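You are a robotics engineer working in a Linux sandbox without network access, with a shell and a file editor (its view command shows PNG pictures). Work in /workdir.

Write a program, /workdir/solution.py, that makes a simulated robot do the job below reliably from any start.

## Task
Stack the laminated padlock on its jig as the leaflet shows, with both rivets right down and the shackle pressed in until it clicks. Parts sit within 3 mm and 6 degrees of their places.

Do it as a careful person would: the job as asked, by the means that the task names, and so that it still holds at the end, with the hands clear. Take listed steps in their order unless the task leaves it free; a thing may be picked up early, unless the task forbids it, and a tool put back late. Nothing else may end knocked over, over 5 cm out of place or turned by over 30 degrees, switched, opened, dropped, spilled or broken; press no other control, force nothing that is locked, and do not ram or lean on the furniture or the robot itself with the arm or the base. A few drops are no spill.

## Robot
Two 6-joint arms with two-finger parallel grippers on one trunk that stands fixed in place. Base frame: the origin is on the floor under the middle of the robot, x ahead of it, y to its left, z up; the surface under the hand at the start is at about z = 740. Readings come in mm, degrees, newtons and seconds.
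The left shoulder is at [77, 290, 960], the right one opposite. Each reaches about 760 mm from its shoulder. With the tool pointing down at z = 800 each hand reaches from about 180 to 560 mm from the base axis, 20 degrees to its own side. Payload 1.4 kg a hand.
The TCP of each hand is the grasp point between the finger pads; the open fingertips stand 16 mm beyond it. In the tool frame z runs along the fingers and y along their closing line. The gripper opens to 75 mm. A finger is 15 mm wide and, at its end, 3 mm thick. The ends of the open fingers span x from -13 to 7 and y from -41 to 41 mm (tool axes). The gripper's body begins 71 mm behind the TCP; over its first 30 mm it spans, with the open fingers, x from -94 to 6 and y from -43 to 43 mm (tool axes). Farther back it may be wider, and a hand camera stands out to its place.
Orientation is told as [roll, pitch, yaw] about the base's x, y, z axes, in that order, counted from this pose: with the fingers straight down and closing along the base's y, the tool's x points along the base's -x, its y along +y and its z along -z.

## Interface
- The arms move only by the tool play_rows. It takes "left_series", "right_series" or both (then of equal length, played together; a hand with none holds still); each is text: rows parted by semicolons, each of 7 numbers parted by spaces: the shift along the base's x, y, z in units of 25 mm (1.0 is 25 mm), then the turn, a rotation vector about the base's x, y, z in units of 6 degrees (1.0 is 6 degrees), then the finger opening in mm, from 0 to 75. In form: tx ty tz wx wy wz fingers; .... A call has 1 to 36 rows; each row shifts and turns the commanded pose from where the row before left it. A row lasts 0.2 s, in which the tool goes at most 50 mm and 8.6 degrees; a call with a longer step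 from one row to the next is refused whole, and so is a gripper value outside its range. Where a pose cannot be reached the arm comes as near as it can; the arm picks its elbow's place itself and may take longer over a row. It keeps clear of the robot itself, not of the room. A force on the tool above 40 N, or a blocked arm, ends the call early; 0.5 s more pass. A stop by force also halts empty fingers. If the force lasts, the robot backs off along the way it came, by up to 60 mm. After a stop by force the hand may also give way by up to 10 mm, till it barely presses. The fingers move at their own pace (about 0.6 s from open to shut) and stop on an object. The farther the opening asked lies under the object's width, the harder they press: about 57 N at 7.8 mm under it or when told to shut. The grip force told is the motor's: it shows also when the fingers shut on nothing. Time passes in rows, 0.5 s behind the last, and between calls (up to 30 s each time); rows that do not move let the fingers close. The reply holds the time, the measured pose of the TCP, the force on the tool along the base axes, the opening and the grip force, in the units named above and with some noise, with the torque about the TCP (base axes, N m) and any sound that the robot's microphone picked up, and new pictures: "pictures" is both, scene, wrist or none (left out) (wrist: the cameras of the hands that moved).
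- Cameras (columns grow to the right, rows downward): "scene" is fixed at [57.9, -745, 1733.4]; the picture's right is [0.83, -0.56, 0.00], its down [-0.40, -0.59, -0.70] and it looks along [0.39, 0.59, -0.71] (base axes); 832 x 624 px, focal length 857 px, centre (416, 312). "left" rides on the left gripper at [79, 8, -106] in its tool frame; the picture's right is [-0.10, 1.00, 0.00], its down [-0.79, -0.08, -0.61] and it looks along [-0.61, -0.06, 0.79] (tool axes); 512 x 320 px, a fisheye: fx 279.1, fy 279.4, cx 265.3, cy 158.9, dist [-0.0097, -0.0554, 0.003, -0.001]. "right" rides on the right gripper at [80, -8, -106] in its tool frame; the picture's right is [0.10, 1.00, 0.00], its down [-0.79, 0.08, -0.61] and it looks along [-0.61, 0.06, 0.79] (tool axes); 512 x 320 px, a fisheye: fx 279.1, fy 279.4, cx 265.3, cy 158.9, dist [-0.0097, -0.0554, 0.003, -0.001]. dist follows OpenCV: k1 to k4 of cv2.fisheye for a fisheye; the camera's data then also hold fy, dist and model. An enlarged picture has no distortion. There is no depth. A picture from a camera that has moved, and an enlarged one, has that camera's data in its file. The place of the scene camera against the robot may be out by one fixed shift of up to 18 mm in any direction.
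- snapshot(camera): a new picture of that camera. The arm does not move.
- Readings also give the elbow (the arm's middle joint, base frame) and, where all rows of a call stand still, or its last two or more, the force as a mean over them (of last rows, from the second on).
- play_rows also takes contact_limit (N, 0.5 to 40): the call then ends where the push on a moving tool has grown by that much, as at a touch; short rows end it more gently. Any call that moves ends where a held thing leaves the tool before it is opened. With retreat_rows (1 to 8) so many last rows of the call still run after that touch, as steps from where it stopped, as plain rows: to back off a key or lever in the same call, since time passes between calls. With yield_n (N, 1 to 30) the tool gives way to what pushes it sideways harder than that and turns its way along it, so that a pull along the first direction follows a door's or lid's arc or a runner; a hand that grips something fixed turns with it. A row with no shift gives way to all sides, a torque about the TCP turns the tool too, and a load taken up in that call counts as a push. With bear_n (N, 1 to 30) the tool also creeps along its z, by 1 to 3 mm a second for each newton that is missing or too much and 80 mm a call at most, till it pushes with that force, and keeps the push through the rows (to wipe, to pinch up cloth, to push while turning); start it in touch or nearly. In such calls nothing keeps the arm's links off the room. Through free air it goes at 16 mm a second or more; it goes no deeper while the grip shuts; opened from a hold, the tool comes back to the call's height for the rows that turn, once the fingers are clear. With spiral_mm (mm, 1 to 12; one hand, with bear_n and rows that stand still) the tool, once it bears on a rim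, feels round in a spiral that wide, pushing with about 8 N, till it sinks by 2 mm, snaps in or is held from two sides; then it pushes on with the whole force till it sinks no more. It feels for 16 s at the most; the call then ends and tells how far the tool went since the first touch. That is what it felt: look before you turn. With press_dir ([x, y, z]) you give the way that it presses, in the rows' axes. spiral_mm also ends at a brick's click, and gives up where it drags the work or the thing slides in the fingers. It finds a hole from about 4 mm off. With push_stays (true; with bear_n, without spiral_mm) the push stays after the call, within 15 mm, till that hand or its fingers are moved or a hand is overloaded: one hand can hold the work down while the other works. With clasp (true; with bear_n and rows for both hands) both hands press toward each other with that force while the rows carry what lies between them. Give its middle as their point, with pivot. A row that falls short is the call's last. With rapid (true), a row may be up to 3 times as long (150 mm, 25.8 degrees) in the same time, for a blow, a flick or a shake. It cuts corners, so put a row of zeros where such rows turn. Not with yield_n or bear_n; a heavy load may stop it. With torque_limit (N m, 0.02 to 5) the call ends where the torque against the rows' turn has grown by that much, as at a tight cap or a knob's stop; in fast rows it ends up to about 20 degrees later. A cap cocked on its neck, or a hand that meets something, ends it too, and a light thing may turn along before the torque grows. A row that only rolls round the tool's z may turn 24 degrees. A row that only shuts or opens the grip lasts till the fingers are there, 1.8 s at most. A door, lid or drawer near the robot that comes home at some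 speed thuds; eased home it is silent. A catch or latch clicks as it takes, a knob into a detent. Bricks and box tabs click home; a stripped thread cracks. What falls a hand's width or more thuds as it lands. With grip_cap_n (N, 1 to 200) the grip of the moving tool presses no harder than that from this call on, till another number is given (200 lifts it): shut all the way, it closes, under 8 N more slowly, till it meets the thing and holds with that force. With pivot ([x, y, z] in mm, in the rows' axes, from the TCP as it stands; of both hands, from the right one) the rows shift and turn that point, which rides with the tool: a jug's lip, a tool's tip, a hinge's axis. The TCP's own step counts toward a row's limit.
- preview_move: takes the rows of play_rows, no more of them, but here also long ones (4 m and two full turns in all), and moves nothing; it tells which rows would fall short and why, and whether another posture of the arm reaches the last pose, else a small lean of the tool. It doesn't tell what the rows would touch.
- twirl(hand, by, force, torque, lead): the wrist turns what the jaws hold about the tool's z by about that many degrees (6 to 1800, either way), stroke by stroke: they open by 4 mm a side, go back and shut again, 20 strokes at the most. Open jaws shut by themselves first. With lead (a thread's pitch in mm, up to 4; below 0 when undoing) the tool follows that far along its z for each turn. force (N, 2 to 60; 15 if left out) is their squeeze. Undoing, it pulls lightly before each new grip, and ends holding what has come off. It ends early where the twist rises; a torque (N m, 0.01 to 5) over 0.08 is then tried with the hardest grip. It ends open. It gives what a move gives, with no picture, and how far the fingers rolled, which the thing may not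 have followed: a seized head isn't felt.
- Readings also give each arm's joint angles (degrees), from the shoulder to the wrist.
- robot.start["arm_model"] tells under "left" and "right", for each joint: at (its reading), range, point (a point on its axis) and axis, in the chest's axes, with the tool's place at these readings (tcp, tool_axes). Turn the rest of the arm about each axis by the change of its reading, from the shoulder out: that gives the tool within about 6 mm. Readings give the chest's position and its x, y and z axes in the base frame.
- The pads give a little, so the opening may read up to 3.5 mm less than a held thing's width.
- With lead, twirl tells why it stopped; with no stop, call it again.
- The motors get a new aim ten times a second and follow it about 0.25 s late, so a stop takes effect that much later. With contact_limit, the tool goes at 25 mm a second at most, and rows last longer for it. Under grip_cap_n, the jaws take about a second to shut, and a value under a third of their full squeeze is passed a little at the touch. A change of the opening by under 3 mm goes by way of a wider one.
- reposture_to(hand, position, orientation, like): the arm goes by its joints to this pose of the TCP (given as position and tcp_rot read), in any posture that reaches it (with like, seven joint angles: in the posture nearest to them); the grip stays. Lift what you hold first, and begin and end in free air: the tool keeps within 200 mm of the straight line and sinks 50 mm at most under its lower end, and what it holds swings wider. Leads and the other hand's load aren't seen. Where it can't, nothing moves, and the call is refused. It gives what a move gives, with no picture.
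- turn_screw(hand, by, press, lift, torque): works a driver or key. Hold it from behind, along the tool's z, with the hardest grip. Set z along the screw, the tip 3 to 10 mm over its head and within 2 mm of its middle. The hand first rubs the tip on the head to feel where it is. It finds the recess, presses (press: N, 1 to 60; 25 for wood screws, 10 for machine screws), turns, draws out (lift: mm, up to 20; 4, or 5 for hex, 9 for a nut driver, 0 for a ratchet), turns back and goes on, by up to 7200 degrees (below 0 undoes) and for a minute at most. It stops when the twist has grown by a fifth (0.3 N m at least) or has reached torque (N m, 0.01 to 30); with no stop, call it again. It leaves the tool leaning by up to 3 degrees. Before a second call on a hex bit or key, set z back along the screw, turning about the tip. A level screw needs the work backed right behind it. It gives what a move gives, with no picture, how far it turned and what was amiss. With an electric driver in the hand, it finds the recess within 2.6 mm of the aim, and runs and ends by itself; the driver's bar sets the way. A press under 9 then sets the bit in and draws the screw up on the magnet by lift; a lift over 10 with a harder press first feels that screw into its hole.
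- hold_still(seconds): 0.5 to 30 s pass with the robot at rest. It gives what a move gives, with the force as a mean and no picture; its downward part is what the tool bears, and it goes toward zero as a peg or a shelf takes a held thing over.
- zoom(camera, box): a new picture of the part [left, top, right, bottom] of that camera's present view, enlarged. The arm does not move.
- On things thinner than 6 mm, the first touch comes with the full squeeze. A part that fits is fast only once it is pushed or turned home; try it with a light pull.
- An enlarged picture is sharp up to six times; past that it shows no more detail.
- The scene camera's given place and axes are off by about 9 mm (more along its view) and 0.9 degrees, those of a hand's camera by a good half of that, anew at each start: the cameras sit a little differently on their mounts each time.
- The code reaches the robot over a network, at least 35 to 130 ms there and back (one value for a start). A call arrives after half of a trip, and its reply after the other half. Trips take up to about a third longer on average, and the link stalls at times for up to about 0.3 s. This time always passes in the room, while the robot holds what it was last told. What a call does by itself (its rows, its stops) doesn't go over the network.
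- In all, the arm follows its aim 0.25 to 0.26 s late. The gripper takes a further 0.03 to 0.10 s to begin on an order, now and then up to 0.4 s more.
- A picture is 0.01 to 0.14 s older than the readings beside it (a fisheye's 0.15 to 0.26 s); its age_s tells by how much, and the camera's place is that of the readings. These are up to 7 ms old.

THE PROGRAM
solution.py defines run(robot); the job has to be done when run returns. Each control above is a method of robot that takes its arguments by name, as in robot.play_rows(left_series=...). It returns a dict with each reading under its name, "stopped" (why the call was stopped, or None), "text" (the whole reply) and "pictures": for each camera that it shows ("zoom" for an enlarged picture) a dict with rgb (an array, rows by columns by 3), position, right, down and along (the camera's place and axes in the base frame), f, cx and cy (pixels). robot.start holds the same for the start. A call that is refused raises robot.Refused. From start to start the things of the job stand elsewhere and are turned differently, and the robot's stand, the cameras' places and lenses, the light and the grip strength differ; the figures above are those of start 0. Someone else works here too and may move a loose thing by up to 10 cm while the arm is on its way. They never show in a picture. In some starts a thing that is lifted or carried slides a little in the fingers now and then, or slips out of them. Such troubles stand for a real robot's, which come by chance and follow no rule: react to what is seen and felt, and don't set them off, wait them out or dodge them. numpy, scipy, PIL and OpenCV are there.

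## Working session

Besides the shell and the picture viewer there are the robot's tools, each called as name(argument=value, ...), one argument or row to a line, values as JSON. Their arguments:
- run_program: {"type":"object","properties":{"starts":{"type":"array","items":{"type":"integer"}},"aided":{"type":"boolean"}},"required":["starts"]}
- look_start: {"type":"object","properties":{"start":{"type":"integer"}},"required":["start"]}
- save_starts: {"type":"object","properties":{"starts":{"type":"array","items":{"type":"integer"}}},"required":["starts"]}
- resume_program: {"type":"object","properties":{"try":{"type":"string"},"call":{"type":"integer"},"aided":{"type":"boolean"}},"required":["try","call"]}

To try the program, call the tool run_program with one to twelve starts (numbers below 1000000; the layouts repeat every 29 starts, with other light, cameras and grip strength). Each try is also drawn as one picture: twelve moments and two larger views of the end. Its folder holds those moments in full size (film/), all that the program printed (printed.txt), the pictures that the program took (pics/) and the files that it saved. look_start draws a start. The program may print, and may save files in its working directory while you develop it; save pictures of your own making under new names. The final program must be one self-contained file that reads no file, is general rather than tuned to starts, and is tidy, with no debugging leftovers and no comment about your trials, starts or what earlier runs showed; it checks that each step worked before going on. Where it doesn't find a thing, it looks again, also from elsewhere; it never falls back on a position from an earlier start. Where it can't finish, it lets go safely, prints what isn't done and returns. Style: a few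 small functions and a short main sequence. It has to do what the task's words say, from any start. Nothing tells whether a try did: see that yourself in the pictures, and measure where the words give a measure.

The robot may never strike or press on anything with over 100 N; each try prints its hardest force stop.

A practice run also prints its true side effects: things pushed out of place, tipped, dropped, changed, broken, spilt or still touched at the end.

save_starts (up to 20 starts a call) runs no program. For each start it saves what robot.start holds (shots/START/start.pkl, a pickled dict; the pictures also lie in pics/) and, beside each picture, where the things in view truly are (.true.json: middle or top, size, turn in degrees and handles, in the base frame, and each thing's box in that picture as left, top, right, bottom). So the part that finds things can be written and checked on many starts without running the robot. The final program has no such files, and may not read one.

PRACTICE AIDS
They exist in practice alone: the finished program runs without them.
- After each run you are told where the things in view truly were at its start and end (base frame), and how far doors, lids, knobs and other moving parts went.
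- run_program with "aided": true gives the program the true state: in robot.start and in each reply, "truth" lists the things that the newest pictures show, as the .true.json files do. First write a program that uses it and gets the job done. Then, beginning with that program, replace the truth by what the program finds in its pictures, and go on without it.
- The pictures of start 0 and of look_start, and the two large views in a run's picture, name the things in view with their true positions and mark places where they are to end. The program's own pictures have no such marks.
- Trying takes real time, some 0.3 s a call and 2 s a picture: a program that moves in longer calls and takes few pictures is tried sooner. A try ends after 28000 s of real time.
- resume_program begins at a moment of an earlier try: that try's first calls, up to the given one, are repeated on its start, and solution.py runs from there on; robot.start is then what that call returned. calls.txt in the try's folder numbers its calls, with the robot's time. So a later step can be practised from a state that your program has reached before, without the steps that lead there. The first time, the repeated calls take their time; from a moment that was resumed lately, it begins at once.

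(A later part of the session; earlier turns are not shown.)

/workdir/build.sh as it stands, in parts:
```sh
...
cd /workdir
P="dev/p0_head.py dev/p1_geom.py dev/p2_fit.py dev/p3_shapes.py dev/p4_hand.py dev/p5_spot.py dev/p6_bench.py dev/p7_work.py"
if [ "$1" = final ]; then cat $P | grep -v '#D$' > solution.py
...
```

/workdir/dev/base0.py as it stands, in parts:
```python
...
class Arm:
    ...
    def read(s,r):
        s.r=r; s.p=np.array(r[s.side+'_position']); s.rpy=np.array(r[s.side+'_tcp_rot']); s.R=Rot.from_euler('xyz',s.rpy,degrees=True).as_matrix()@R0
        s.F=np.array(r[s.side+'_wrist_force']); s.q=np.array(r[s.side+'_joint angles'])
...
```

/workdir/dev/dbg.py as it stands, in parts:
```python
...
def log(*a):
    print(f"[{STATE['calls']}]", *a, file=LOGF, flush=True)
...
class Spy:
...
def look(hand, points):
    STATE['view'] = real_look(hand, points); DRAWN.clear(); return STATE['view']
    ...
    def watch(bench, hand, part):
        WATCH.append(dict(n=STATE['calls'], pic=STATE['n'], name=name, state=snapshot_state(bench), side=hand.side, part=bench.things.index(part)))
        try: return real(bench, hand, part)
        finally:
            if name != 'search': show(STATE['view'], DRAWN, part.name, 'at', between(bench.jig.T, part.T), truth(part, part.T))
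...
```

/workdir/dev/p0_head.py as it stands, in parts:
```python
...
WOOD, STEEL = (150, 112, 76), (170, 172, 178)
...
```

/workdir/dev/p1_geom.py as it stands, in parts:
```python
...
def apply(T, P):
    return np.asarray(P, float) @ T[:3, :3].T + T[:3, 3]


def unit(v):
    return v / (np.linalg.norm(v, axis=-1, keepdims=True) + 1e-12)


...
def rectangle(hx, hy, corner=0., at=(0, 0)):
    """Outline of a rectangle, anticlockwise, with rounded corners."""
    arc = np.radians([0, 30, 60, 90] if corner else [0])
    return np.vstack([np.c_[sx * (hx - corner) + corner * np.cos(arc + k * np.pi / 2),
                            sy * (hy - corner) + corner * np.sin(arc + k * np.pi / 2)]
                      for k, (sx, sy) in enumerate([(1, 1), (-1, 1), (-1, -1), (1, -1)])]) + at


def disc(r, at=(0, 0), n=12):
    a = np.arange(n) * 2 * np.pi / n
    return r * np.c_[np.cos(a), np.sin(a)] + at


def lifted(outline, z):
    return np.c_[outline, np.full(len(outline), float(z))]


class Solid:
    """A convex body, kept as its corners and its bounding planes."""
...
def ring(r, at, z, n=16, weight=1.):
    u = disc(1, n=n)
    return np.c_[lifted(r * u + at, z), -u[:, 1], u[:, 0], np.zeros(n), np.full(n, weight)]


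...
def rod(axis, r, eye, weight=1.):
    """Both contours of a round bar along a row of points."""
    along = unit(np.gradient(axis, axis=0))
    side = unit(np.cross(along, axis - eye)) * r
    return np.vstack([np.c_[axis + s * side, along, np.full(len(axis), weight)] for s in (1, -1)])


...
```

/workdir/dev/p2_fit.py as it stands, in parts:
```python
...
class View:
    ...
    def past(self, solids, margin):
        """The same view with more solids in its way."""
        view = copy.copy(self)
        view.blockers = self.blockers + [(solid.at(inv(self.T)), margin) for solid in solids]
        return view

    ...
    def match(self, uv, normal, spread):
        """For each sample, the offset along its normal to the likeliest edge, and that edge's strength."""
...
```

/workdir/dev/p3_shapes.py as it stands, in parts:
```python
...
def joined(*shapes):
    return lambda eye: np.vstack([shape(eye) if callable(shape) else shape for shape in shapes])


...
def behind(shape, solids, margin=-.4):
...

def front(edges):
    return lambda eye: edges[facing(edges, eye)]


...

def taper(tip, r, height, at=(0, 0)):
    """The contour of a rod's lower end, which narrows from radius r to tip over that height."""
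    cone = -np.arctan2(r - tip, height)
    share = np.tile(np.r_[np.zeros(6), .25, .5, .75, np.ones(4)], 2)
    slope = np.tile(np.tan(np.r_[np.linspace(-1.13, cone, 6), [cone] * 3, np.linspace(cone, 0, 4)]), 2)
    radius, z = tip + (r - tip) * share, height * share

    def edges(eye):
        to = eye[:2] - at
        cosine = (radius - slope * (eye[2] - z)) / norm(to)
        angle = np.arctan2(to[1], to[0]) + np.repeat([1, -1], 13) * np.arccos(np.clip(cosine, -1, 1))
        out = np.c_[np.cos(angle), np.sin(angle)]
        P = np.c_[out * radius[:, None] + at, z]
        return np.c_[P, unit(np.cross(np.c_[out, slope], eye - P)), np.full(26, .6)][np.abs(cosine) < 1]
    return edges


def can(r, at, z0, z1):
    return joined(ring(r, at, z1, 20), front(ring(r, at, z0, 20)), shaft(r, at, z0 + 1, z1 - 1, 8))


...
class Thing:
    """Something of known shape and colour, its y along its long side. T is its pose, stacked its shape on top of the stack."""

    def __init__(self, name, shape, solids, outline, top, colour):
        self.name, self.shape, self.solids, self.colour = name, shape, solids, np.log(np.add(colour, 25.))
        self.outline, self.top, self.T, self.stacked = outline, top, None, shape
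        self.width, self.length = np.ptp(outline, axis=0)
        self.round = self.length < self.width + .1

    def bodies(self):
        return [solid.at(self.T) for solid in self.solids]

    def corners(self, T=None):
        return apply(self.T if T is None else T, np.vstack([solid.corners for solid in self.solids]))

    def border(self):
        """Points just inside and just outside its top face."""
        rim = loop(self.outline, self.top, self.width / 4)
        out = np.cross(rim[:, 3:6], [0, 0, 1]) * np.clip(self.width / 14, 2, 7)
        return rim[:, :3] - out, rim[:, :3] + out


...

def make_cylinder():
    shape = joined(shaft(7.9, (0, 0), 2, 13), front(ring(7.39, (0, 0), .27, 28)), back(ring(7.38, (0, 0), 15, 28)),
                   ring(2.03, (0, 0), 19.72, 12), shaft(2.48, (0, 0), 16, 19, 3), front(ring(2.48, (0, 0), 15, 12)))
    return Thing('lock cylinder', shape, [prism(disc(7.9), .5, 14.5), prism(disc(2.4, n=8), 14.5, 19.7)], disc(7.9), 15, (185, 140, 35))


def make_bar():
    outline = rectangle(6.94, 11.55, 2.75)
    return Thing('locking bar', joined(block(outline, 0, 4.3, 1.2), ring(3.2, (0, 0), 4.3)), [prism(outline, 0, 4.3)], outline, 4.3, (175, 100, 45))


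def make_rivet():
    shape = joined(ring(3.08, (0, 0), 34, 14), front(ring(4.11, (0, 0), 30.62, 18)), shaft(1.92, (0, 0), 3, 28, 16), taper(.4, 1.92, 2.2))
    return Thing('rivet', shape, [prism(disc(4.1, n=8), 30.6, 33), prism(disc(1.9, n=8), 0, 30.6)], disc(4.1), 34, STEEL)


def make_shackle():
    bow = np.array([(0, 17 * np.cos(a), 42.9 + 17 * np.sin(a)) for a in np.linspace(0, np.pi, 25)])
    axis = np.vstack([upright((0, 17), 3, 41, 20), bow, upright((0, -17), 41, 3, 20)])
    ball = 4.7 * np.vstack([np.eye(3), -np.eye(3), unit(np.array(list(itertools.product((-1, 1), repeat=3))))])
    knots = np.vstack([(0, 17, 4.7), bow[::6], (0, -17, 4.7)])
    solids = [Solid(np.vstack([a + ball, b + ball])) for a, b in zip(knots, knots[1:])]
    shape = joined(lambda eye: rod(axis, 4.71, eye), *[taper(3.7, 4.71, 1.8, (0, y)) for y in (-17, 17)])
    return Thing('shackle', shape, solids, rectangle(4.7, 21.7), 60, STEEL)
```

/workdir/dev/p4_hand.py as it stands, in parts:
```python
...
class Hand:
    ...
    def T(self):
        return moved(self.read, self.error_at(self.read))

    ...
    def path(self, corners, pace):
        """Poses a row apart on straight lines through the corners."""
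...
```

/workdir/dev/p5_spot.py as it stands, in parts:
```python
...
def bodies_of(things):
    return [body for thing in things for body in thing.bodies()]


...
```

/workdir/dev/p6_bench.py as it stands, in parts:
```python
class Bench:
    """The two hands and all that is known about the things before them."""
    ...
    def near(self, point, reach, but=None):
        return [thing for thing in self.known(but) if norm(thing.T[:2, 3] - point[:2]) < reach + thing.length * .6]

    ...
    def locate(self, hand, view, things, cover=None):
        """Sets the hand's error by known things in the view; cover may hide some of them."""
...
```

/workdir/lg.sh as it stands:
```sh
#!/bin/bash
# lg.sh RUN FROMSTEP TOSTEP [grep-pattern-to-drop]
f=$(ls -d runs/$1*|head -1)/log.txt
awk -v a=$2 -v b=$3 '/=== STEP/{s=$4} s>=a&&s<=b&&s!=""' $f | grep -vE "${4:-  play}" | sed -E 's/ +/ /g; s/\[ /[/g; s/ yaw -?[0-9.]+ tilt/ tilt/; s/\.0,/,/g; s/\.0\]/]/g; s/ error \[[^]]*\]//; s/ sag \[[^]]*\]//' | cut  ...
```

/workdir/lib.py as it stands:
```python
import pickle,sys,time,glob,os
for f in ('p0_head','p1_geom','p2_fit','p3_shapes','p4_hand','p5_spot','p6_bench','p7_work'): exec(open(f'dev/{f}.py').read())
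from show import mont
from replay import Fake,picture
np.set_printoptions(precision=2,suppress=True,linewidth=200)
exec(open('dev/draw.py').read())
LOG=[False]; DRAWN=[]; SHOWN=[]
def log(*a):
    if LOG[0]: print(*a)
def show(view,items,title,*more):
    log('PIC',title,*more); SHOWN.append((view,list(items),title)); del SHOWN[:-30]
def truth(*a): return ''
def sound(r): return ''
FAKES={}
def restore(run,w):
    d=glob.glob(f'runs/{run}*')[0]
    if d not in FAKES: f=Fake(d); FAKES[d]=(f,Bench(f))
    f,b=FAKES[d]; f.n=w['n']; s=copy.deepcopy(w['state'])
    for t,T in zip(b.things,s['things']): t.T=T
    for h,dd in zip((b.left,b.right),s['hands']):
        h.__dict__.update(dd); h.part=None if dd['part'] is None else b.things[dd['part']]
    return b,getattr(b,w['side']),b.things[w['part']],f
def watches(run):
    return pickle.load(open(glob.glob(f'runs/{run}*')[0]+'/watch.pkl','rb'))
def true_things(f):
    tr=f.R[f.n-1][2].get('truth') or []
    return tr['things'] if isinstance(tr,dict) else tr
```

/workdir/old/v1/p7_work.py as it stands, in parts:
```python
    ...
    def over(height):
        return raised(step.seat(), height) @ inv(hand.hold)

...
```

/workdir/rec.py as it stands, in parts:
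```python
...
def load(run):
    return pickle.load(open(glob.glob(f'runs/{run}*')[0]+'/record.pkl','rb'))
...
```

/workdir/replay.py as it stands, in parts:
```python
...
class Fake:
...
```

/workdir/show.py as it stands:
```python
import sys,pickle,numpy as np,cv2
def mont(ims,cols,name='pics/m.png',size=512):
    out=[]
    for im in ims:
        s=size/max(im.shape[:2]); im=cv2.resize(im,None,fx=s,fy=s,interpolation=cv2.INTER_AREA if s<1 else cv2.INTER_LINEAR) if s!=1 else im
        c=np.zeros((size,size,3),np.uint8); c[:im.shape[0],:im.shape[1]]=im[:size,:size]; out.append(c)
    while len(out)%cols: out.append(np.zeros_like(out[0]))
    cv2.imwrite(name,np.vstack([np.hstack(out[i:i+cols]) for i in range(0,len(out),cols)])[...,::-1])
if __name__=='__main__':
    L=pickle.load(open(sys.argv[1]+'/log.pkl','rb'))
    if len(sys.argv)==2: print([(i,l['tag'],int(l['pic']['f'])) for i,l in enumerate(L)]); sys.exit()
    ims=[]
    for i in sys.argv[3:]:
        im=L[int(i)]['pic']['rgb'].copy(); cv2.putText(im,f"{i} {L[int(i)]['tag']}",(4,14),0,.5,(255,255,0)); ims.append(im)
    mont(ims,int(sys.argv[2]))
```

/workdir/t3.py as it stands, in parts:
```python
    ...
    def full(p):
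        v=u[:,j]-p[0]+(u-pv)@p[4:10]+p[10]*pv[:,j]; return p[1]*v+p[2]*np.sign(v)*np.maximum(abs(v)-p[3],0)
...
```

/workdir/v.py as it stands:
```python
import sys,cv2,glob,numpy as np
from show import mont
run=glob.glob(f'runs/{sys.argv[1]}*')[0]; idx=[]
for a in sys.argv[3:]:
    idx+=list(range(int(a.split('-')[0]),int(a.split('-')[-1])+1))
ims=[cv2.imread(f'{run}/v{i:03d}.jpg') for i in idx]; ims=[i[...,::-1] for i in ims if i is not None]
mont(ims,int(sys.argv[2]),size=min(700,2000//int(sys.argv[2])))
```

View /workdir/pics/m.png

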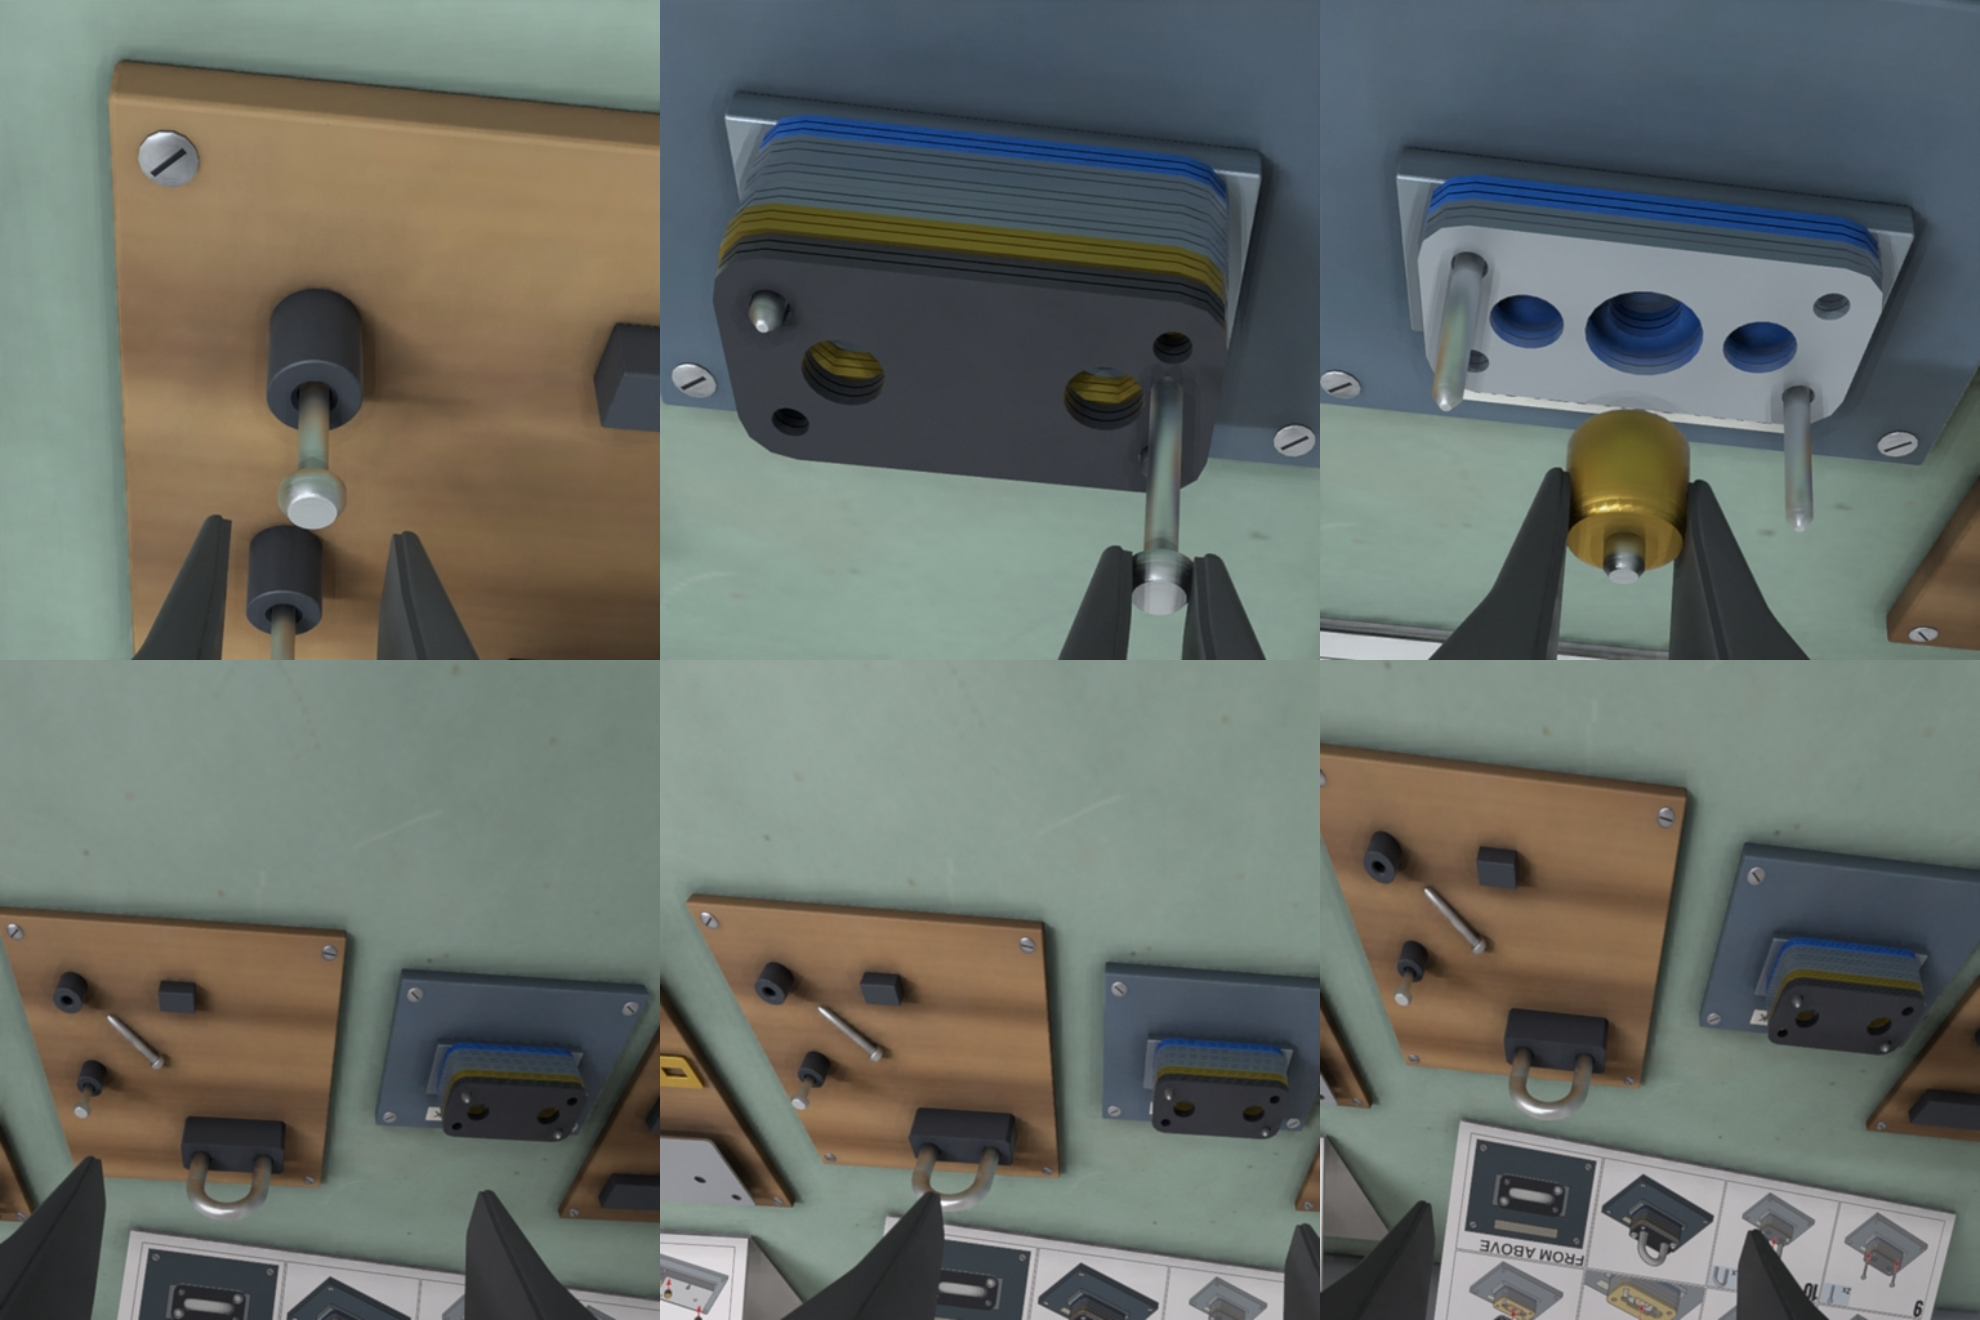

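```bash
cd /workdir && cat > sl.py <<'E'
import glob,re,sys,numpy as np
for d in sorted(sum([glob.glob(f'runs/{a}*') for a in sys.argv[1:]],[])):
    held=False; out=[]
    for l in open(d+'/log.txt'):
        if 'gripped' in l: held=True
        if 'release at' in l or 'TROUBLE' in l or '=== STEP' in l: held=False
        m=re.match(r'\[(\d+)\]  refit (.*) ([\d.]+) \[(.*)\] ([\d.]+) \[(.*)\]',l)
        if m and held:
            a,b=float(m.group(3)),float(m.group(5)); v=np.array((m.group(6) if b>a+.06 else m.group(4)).split(),float)
            if np.abs(v[:3]).max()>1.8 or np.abs(v[3:]).max()>3.5 or max(a,b)<.45: out.append(f'{m.group(1)} {m.group(2)} {a} {b} {v.round(1).tolist()}')
    print(d[5:],len(out),out[:4])
E
python sl.py 019 020 | cut -c1-330; ./lg.sh 019_start12 6 6 | sed -n '/gripped/,/TROUBLE/p' | grep -vE "feed|locate" | tail -14
```

```text
019_start10 2 ['95 lock cylinder 0.39 0.43 [-0.1, 0.1, -0.1, -0.1, 0.5, -0.0]', '223 locking bar 0.72 0.79 [2.3, 0.2, -0.6, 0.0, -0.9, -0.0]']
019_start11 7 ['29 keyhole plate 0.8 0.82 [1.9, 0.0, 1.6, 0.0, 0.1, 0.0]', '31 keyhole plate 0.81 0.83 [1.8, -0.1, 1.5, 0.1, 0.2, 0.0]', '40 keyhole plate 0.81 0.82 [1.8, -0.1, 1.8, 0.0, 0.1, 0.0]', '46 keyhole plate 0.81 0.83 [1.8, -0.1, 1.8, 0.1, 0.1, 0.0]']
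019_start12 1 ['291 locking bar 0.0 0.0 [0.0, 0.0, -0.0, -0.0, 0.0, 0.0]']
019_start13 0 []
019_start3 0 []
019_start6 0 []
019_start8 1 ['85 lock cylinder 0.43 0.43 [0.0, -0.0, -0.0, 0.0, 0.5, 0.0]']
019_start9 2 ['81 core plate 0.78 0.78 [0.3, -0.3, -1.9, -0.0, -2.9, 0.1]', '85 core plate 0.73 0.73 [0.3, -0.1, -2.1, 0.1, -2.8, 0.1]']
020_start14 0 []
020_start15 4 ['110 core plate 0.71 0.72 [-0.8, -0.1, 1.8, -1.1, -0.2, 0.2]', '113 core plate 0.77 0.78 [-0.7, -0.2, 1.9, -1.1, -0.2, 0.2]', '252 locking bar 0.68 0.77 [1.8, 0.3, -2.0, 0.1, 0.1, -0.1]', '432 rivet 0.19 0.69 [1.9, -2.0, -1.4, -4.4, 0.0, 0.0]']
020_start16 1 ['94 lock cylinder 0.42 0.52 [-0.2, -0.1, 1.8, 0.4, 1.8, 0.0]']
020_start17 0 []
020_start18 1 ['381 rivet 0.13 0.65 [1.2, -2.3, -0.7, -4.3, -0.0, -0.0]']
020_start19 0 []
020_start20 0 []
020_start21 1 ['241 locking bar 0.67 0.79 [2.0, 0.4, -2.2, 0.1, 0.2, -0.0]']
020_start22 3 ['89 core plate 0.81 0.81 [-0.7, 0.2, -2.9, 0.2, 0.3, -0.0]', '91 core plate 0.77 0.77 [-0.7, 0.1, -2.7, 0.2, 0.2, -0.0]', '94 core plate 0.78 0.78 [-0.7, 0.0, -2.6, 0.2, 0.2, -0.0]']
020_start23 1 ['97 lock cylinder 0.41 0.44 [-0.2, -0.2, -0.3, 0.1, 0.3, -0.0]']
020_start24 1 ['395 rivet 0.44 0.44 [-0.0, -0.0, -0.0, -0.0, 0.1, -0.0]']
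020_start25 0 []
[273] PIC 90 locking bar at [1.67 -0.95 35.91 -0.14 -0.23 -0.10] TRUE [507, -48, 789] tilt 1 z [787, 792]
[276] refit locking bar 0.77 [0.02 -0.10 0.43 0.06 -1.69 -0.01] 0.79 [-0.65 -0.12 0.96 0.12 -1.49 0.02]
[276] PIC 91 locking bar at [-0.49 -1.65 33.12 -0.21 -1.46 0.03] TRUE [505, -49, 786] tilt 2 z [784, 789]
[279] refit locking bar 0.68 [-0.02 0.06 0.29 0.07 -0.24 -0.03] 0.74 [-2.04 -0.09 1.83 0.07 0.54 -0.10]
[279] PIC 92 locking bar at [0.88 2.42 40.74 0.55 0.08 0.13] TRUE [506, -45, 794] tilt 2 z [792, 797]
[282] refit locking bar 0.75 [0.02 0.07 0.14 0.07 -0.22 -0.04] 0.75 [-0.23 0.12 0.34 0.23 -0.11 0.06]
[282] PIC 93 locking bar at [-0.47 1.45 35.58 0.42 0.22 0.12] TRUE [505, -46, 789] tilt 2 z [786, 792]
[285] refit locking bar 0.75 [0.10 0.01 0.14 0.10 -0.21 -0.05] 0.75 [0.16 0.03 0.10 0.16 -0.25 -0.08]
[285] PIC 94 locking bar at [-0.32 0.75 34.29 0.28 0.14 0.11] TRUE [505, -47, 788] tilt 2 z [785, 790]
[288] refit locking bar 0.75 [0.07 0.18 0.54 -0.00 -1.87 -0.02] 0.77 [-0.90 0.20 1.30 0.05 -1.56 -0.03]
[288] PIC 95 locking bar at [-0.61 -0.20 31.98 -0.10 -1.48 0.00] TRUE [505, -47, 785] tilt 2 z [783, 788]
[291] refit locking bar 0.00 [0.00 0.00 -0.00 -0.00 0.00 0.00] 0.00 [0.00 0.00 -0.00 -0.00 0.00 0.00]
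[291] PIC 96 locking bar at [-0.43 0.24 25.80 0.09 -1.78 0.06] TRUE [505, -47, 779] tilt 1 z [777, 782]
[291] TROUBLE the locking bar is not seen where it should be
```

```bash
cd /workdir && cat > er.py <<'E'
import glob,re,sys,numpy as np,collections
np.set_printoptions(precision=2,suppress=True)
MID={'plate':2.5,'lock cylinder':10,'locking bar':2.2,'rivet':17,'shackle':32.3}
E=collections.defaultdict(list)
for d in sorted(sum([glob.glob(f'runs/{a}*') for a in sys.argv[1:]],[])):
    held=False
    for l in open(d+'/log.txt'):
        if 'gripped' in l: held=True
        if 'release at' in l or 'TROUBLE' in l or '=== STEP' in l: held=False
        m=re.match(r'\[(\d+)\] PIC \d+ (.*) at \[(.*)\] TRUE \[(.*)\] yaw',l)
        if m and held:
            n=m.group(2); n='plate' if 'plate' in n else n; v=np.array(m.group(3).split(),float); t=np.array(m.group(4).split(','),float)
            c=v[:3]+MID[n]*np.array([np.radians(v[4]),-np.radians(v[3]),1])
            E[n].append(np.r_[c-(t-[506,-47.2,750]),int(d.split('start')[1]),int(m.group(1))])
for n,e in E.items():
    e=np.array(e); ok=np.abs(e[:,:3]).max(1)<6; print(n,len(e),(~ok).sum(),'mean',e[ok,:3].mean(0),'std',e[ok,:3].std(0),'|x|>1.5:',(np.abs(e[ok,0]-e[ok,0].mean())>1.5).sum())
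E
python er.py 019 020; python v.py 020_start21 3 $(grep -E "^\[24[0-9]\] PIC" runs/020_start21/log.txt | awk '{print $3}' | head -3)
```

```text
plate 609 90 mean [-0.12 -0.06  0.31] std [0.67 0.45 0.57] |x|>1.5: 6
lock cylinder 97 0 mean [ 0.36 -0.06 -0.08] std [0.52 0.34 0.4 ] |x|>1.5: 2
locking bar 168 0 mean [ 0.74  0.   -0.45] std [0.75 0.33 0.69] |x|>1.5: 8
rivet 193 0 mean [-0.69  0.07 -0.18] std [0.85 0.37 0.65] |x|>1.5: 12
shackle 86 0 mean [-0.36 -0.05  0.18] std [0.66 0.7  0.6 ] |x|>1.5: 4
```

View /workdir/pics/m.png

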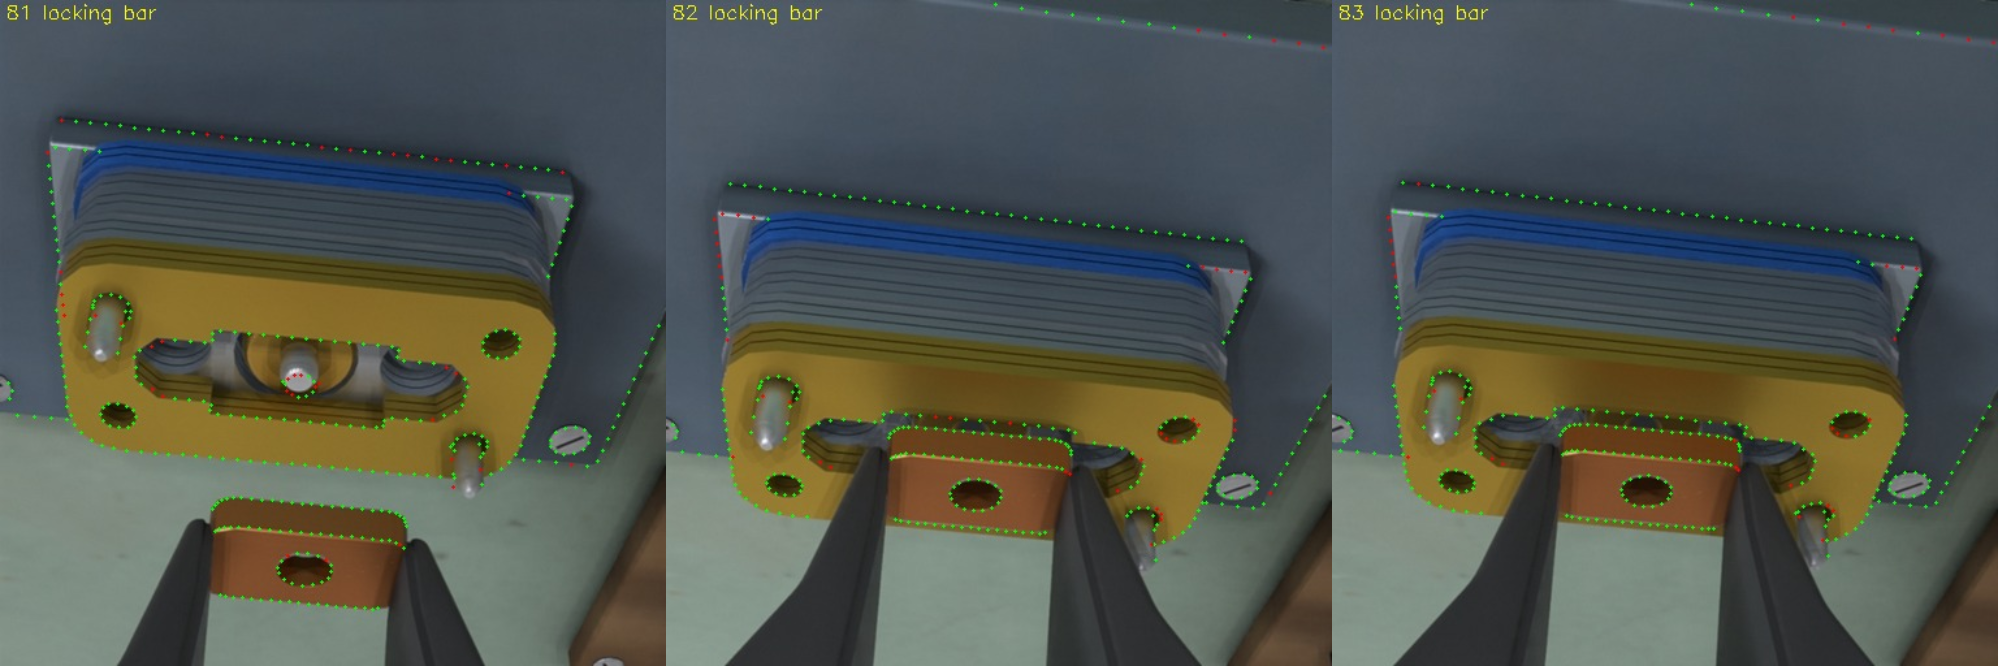

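```bash
cd /workdir && mkdir -p old/v2 && cp dev/p*.py dev/dbg.py old/v2/ && python - <<'E'
import re
def sub(f,a,b,n=1):
    s=open(f).read(); assert s.count(a)>=1,(f,a); open(f,'w').write(s.replace(a,b) if n==0 else s.replace(a,b,n))
f='dev/p3_shapes.py'
s=open(f).read()
a=s.index('def taper('); b=s.index('def can(')
s=s[:a]+'''def turned(profile, at=(0, 0), n=36):
    """Points all round a turned body with this profile of radii and heights."""
    return np.vstack([lifted(disc(r, at, n), z) for r, z in profile])


def contour(points, step=1.5, weight=1.):
    """The outline of the convex body that has these corners."""
    def edges(eye):
        sight = (points - eye) @ np.linalg.svd([points[0] - eye])[2].T
        corners = points[cv2.convexHull(np.float32(sight[:, 1:] / sight[:, :1]), returnPoints=False).ravel()]
        corners = np.vstack([corners, corners[0]])
        way = np.r_[0, norm(np.diff(corners, axis=0), axis=1).cumsum()]
        here, ahead = [np.c_[tuple(np.interp(np.arange(0, way[-1] - .5, step) + on, way, c) for c in corners.T)] for on in (0, .5)]
        return np.c_[(here + ahead) / 2, unit(ahead - here), np.full(len(here), weight)]
    return edges


'''+s[b:]
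a=s.index('def make_cylinder'); b=s.index('def make_bar')
s=s[:a]+'''def make_cylinder():
    body, stem = [(7.3, 0), (7.9, .8), (7.9, 14.2), (7.3, 15)], [(2.45, 14), (2.45, 19.3), (2.03, 19.72)]
    solids = [Solid(turned(body, n=12)), Solid(turned(stem, n=8))]
    shape = behind(joined(contour(turned(body)), contour(turned(stem), 1.2)), solids)
    return Thing('lock cylinder', shape, solids, disc(7.9), 15, (185, 140, 35), lying=90)


'''+s[b:]
a=s.index('def make_rivet'); b=s.index('def make_shackle')
s=s[:a]+'''def make_rivet():
    shank, head = [(.4, 0), (1.92, 2.2), (1.92, 32)], [(3.5, 30), (4.1, 30.6), (4.1, 33), (3.08, 34)]
    solids = [Solid(turned(shank, n=8)), Solid(turned(head, n=12))]
    shape = behind(joined(contour(turned(shank), 1.2, .7), contour(turned(head), .8), ring(3.08, (0, 0), 34, 14)), solids)
    return Thing('rivet', shape, solids, disc(4.1), 34, STEEL, lying=86)


'''+s[b:]
s=s.replace('''    shape = joined(lambda eye: rod(axis, 4.71, eye), *[taper(3.7, 4.71, 1.8, (0, y)) for y in (-17, 17)])
    return Thing('shackle', shape, solids, rectangle(4.7, 21.7), 60, STEEL)''','''    ends = [contour(turned([(3.7, 0), (4.71, 1.8), (4.71, 30)], (0, y)), .8, .6) for y in (-17, 17)]
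    shape = joined(lambda eye: rod(axis, 4.71, eye), *[below(end, 2) for end in ends])
    return Thing('shackle', shape, solids, rectangle(4.7, 21.7), 60, STEEL, lying=90)''')
s=s.replace('''def front(edges):''','''def below(shape, z):
    def edges(eye):
        rows = shape(eye)
        return rows[rows[:, 2] < z]
    return edges


def front(edges):''')
s=s.replace('''    """Something of known shape and colour, its y along its long side. T is its pose, stacked its shape on top of the stack."""

    def __init__(self, name, shape, solids, outline, top, colour):''','''    """Something of known shape and colour, its y along its long side.

    T is its pose, stacked its shape on top of the stack, and lying its tilt when it has fallen over."""

    def __init__(self, name, shape, solids, outline, top, colour, lying=0):''')
s=s.replace("self.outline, self.top, self.T, self.stacked = outline, top, None, shape","self.outline, self.top, self.lying, self.T, self.stacked = outline, top, lying, None, shape")
open(f,'w').write(s)
E
sed -i 's/^    f,b=FAKES\[d\]; f.n=w\[.n.\]; s=copy.deepcopy(w\[.state.\])/&; b.stack=[b.things[i] for i in s["stack"]]/' lib.py
cat > ev.py <<'E'
# held-part views with the hand registered and the true pose, cached
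from lib import *
MID={'lock cylinder':10,'locking bar':2.15,'rivet':17,'shackle':32.3}
out=[]
for d in sorted(glob.glob('runs/019*')+glob.glob('runs/020*')):
    run=d[5:]; k=0
    if not os.path.exists(d+'/watch.pkl') or run=='020_start19': continue
    W=pickle.load(open(d+'/watch.pkl','rb')); cnt={}
    for i,w in enumerate(W[:-1]):
        if w['name']!='watch_jig' or w['part']<9: continue
        st=w['state']; hd=st['hands'][w['side']=='right']
        if hd['part'] is None or W[i+1]['state']['hands'][w['side']=='right']['part'] is None: continue
        cnt[w['part']]=cnt.get(w['part'],0)+1
        if cnt[w['part']]>3: continue
        FAKES.setdefault(d,None) or FAKES.update({d:(lambda f:(f,Bench(f)))(Fake(d))})
        import glob as G; og=G.glob; G.glob=lambda p,**k:[d] if p==f'runs/{run}*' else og(p,**k)
        b,h,p,f=restore(run,w); G.glob=og
        v=h.look(p.corners()); 
        if not b.locate(h,v,[b.jig,*b.stack],p): continue
        c=[t for t in true_things(f) if t['name']==p.name]
        if not c: continue
        est=apply(inv(b.jig.T)@p.T,(0,0,MID[p.name])); t=min(c,key=lambda t:norm(np.array(t['centre'])-[506,-47,750]-est))
        v=v.past(bodies_of(b.near(p.T[:3,3],60,p)),-.4)
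        pic=dict(rgb=v.rgb,T=v.T,f=v.f,centre=v.centre,blockers=[(s.corners,s.planes,m) for s,m in v.blockers])
        out.append(dict(run=run,n=w['n'],name=p.name,pic=pic,jig=b.jig.T,T0=h.T@h.taken,T=p.T,true=np.array(t['centre'])-[506,-47.2,750]))
    FAKES.clear()
pickle.dump(out,open('/tmp/held.pkl','wb')); print(len(out))
E
OMP_NUM_THREADS=1 timeout 560 python ev.py
```

```text
230
```

```bash
cd /workdir; ls; ls dev old/v2; wc -l dev/*.py; cat build.sh
```

```text
__pycache__
build.sh
calib.py
dev
er.py
ev.py
fs.py
gp.py
jd.py
jd2.py
kin.py
lg.sh
lib.py
mv.py
old
pics
plot.py
rec.py
replay.py
runs
shots
show.py
sl.py
solution.py
st.py
start0
t1.py
t10.py
t11.py
t2.py
t3.py
t4.py
t5.py
t6.py
t7.py
t8.py
t9.py
v.py
dev:
base0.py
dbg.py
draw.py
e1.py
e2.py
e3.py
e4.py
e5.py
e6.py
e7.py
e8.py
jbase.py
p0_head.py
p1_geom.py
p2_fit.py
p3_shapes.py
p4_hand.py
p5_spot.py
p6_bench.py
p7_work.py

old/v2:
dbg.py
p0_head.py
p1_geom.py
p2_fit.py
p3_shapes.py
p4_hand.py
p5_spot.py
p6_bench.py
p7_work.py
   45 dev/base0.py
   65 dev/dbg.py
   11 dev/draw.py
   22 dev/e1.py
   20 dev/e2.py
   14 dev/e3.py
   30 dev/e4.py
   13 dev/e5.py
   27 dev/e6.py
   45 dev/e7.py
   17 dev/e8.py
   30 dev/jbase.py
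   31 dev/p0_head.py
  136 dev/p1_geom.py
  153 dev/p2_fit.py
  198 dev/p3_shapes.py
  162 dev/p4_hand.py
   42 dev/p5_spot.py
  137 dev/p6_bench.py
  215 dev/p7_work.py
 1413 total
#!/bin/bash
# build.sh [STOP] [RESUME]  -> development build;  build.sh final -> clean build
cd /workdir
P="dev/p0_head.py dev/p1_geom.py dev/p2_fit.py dev/p3_shapes.py dev/p4_hand.py dev/p5_spot.py dev/p6_bench.py dev/p7_work.py"
if [ "$1" = final ]; then cat $P | grep -v '#D$' > solution.py
else (cat $P dev/draw.py; echo "STOP, RESUME = ${1:-99}, '${2:-}'"; cat dev/dbg.py) > solution.py; fi
python -m py_compile solution.py && wc -l solution.py
```

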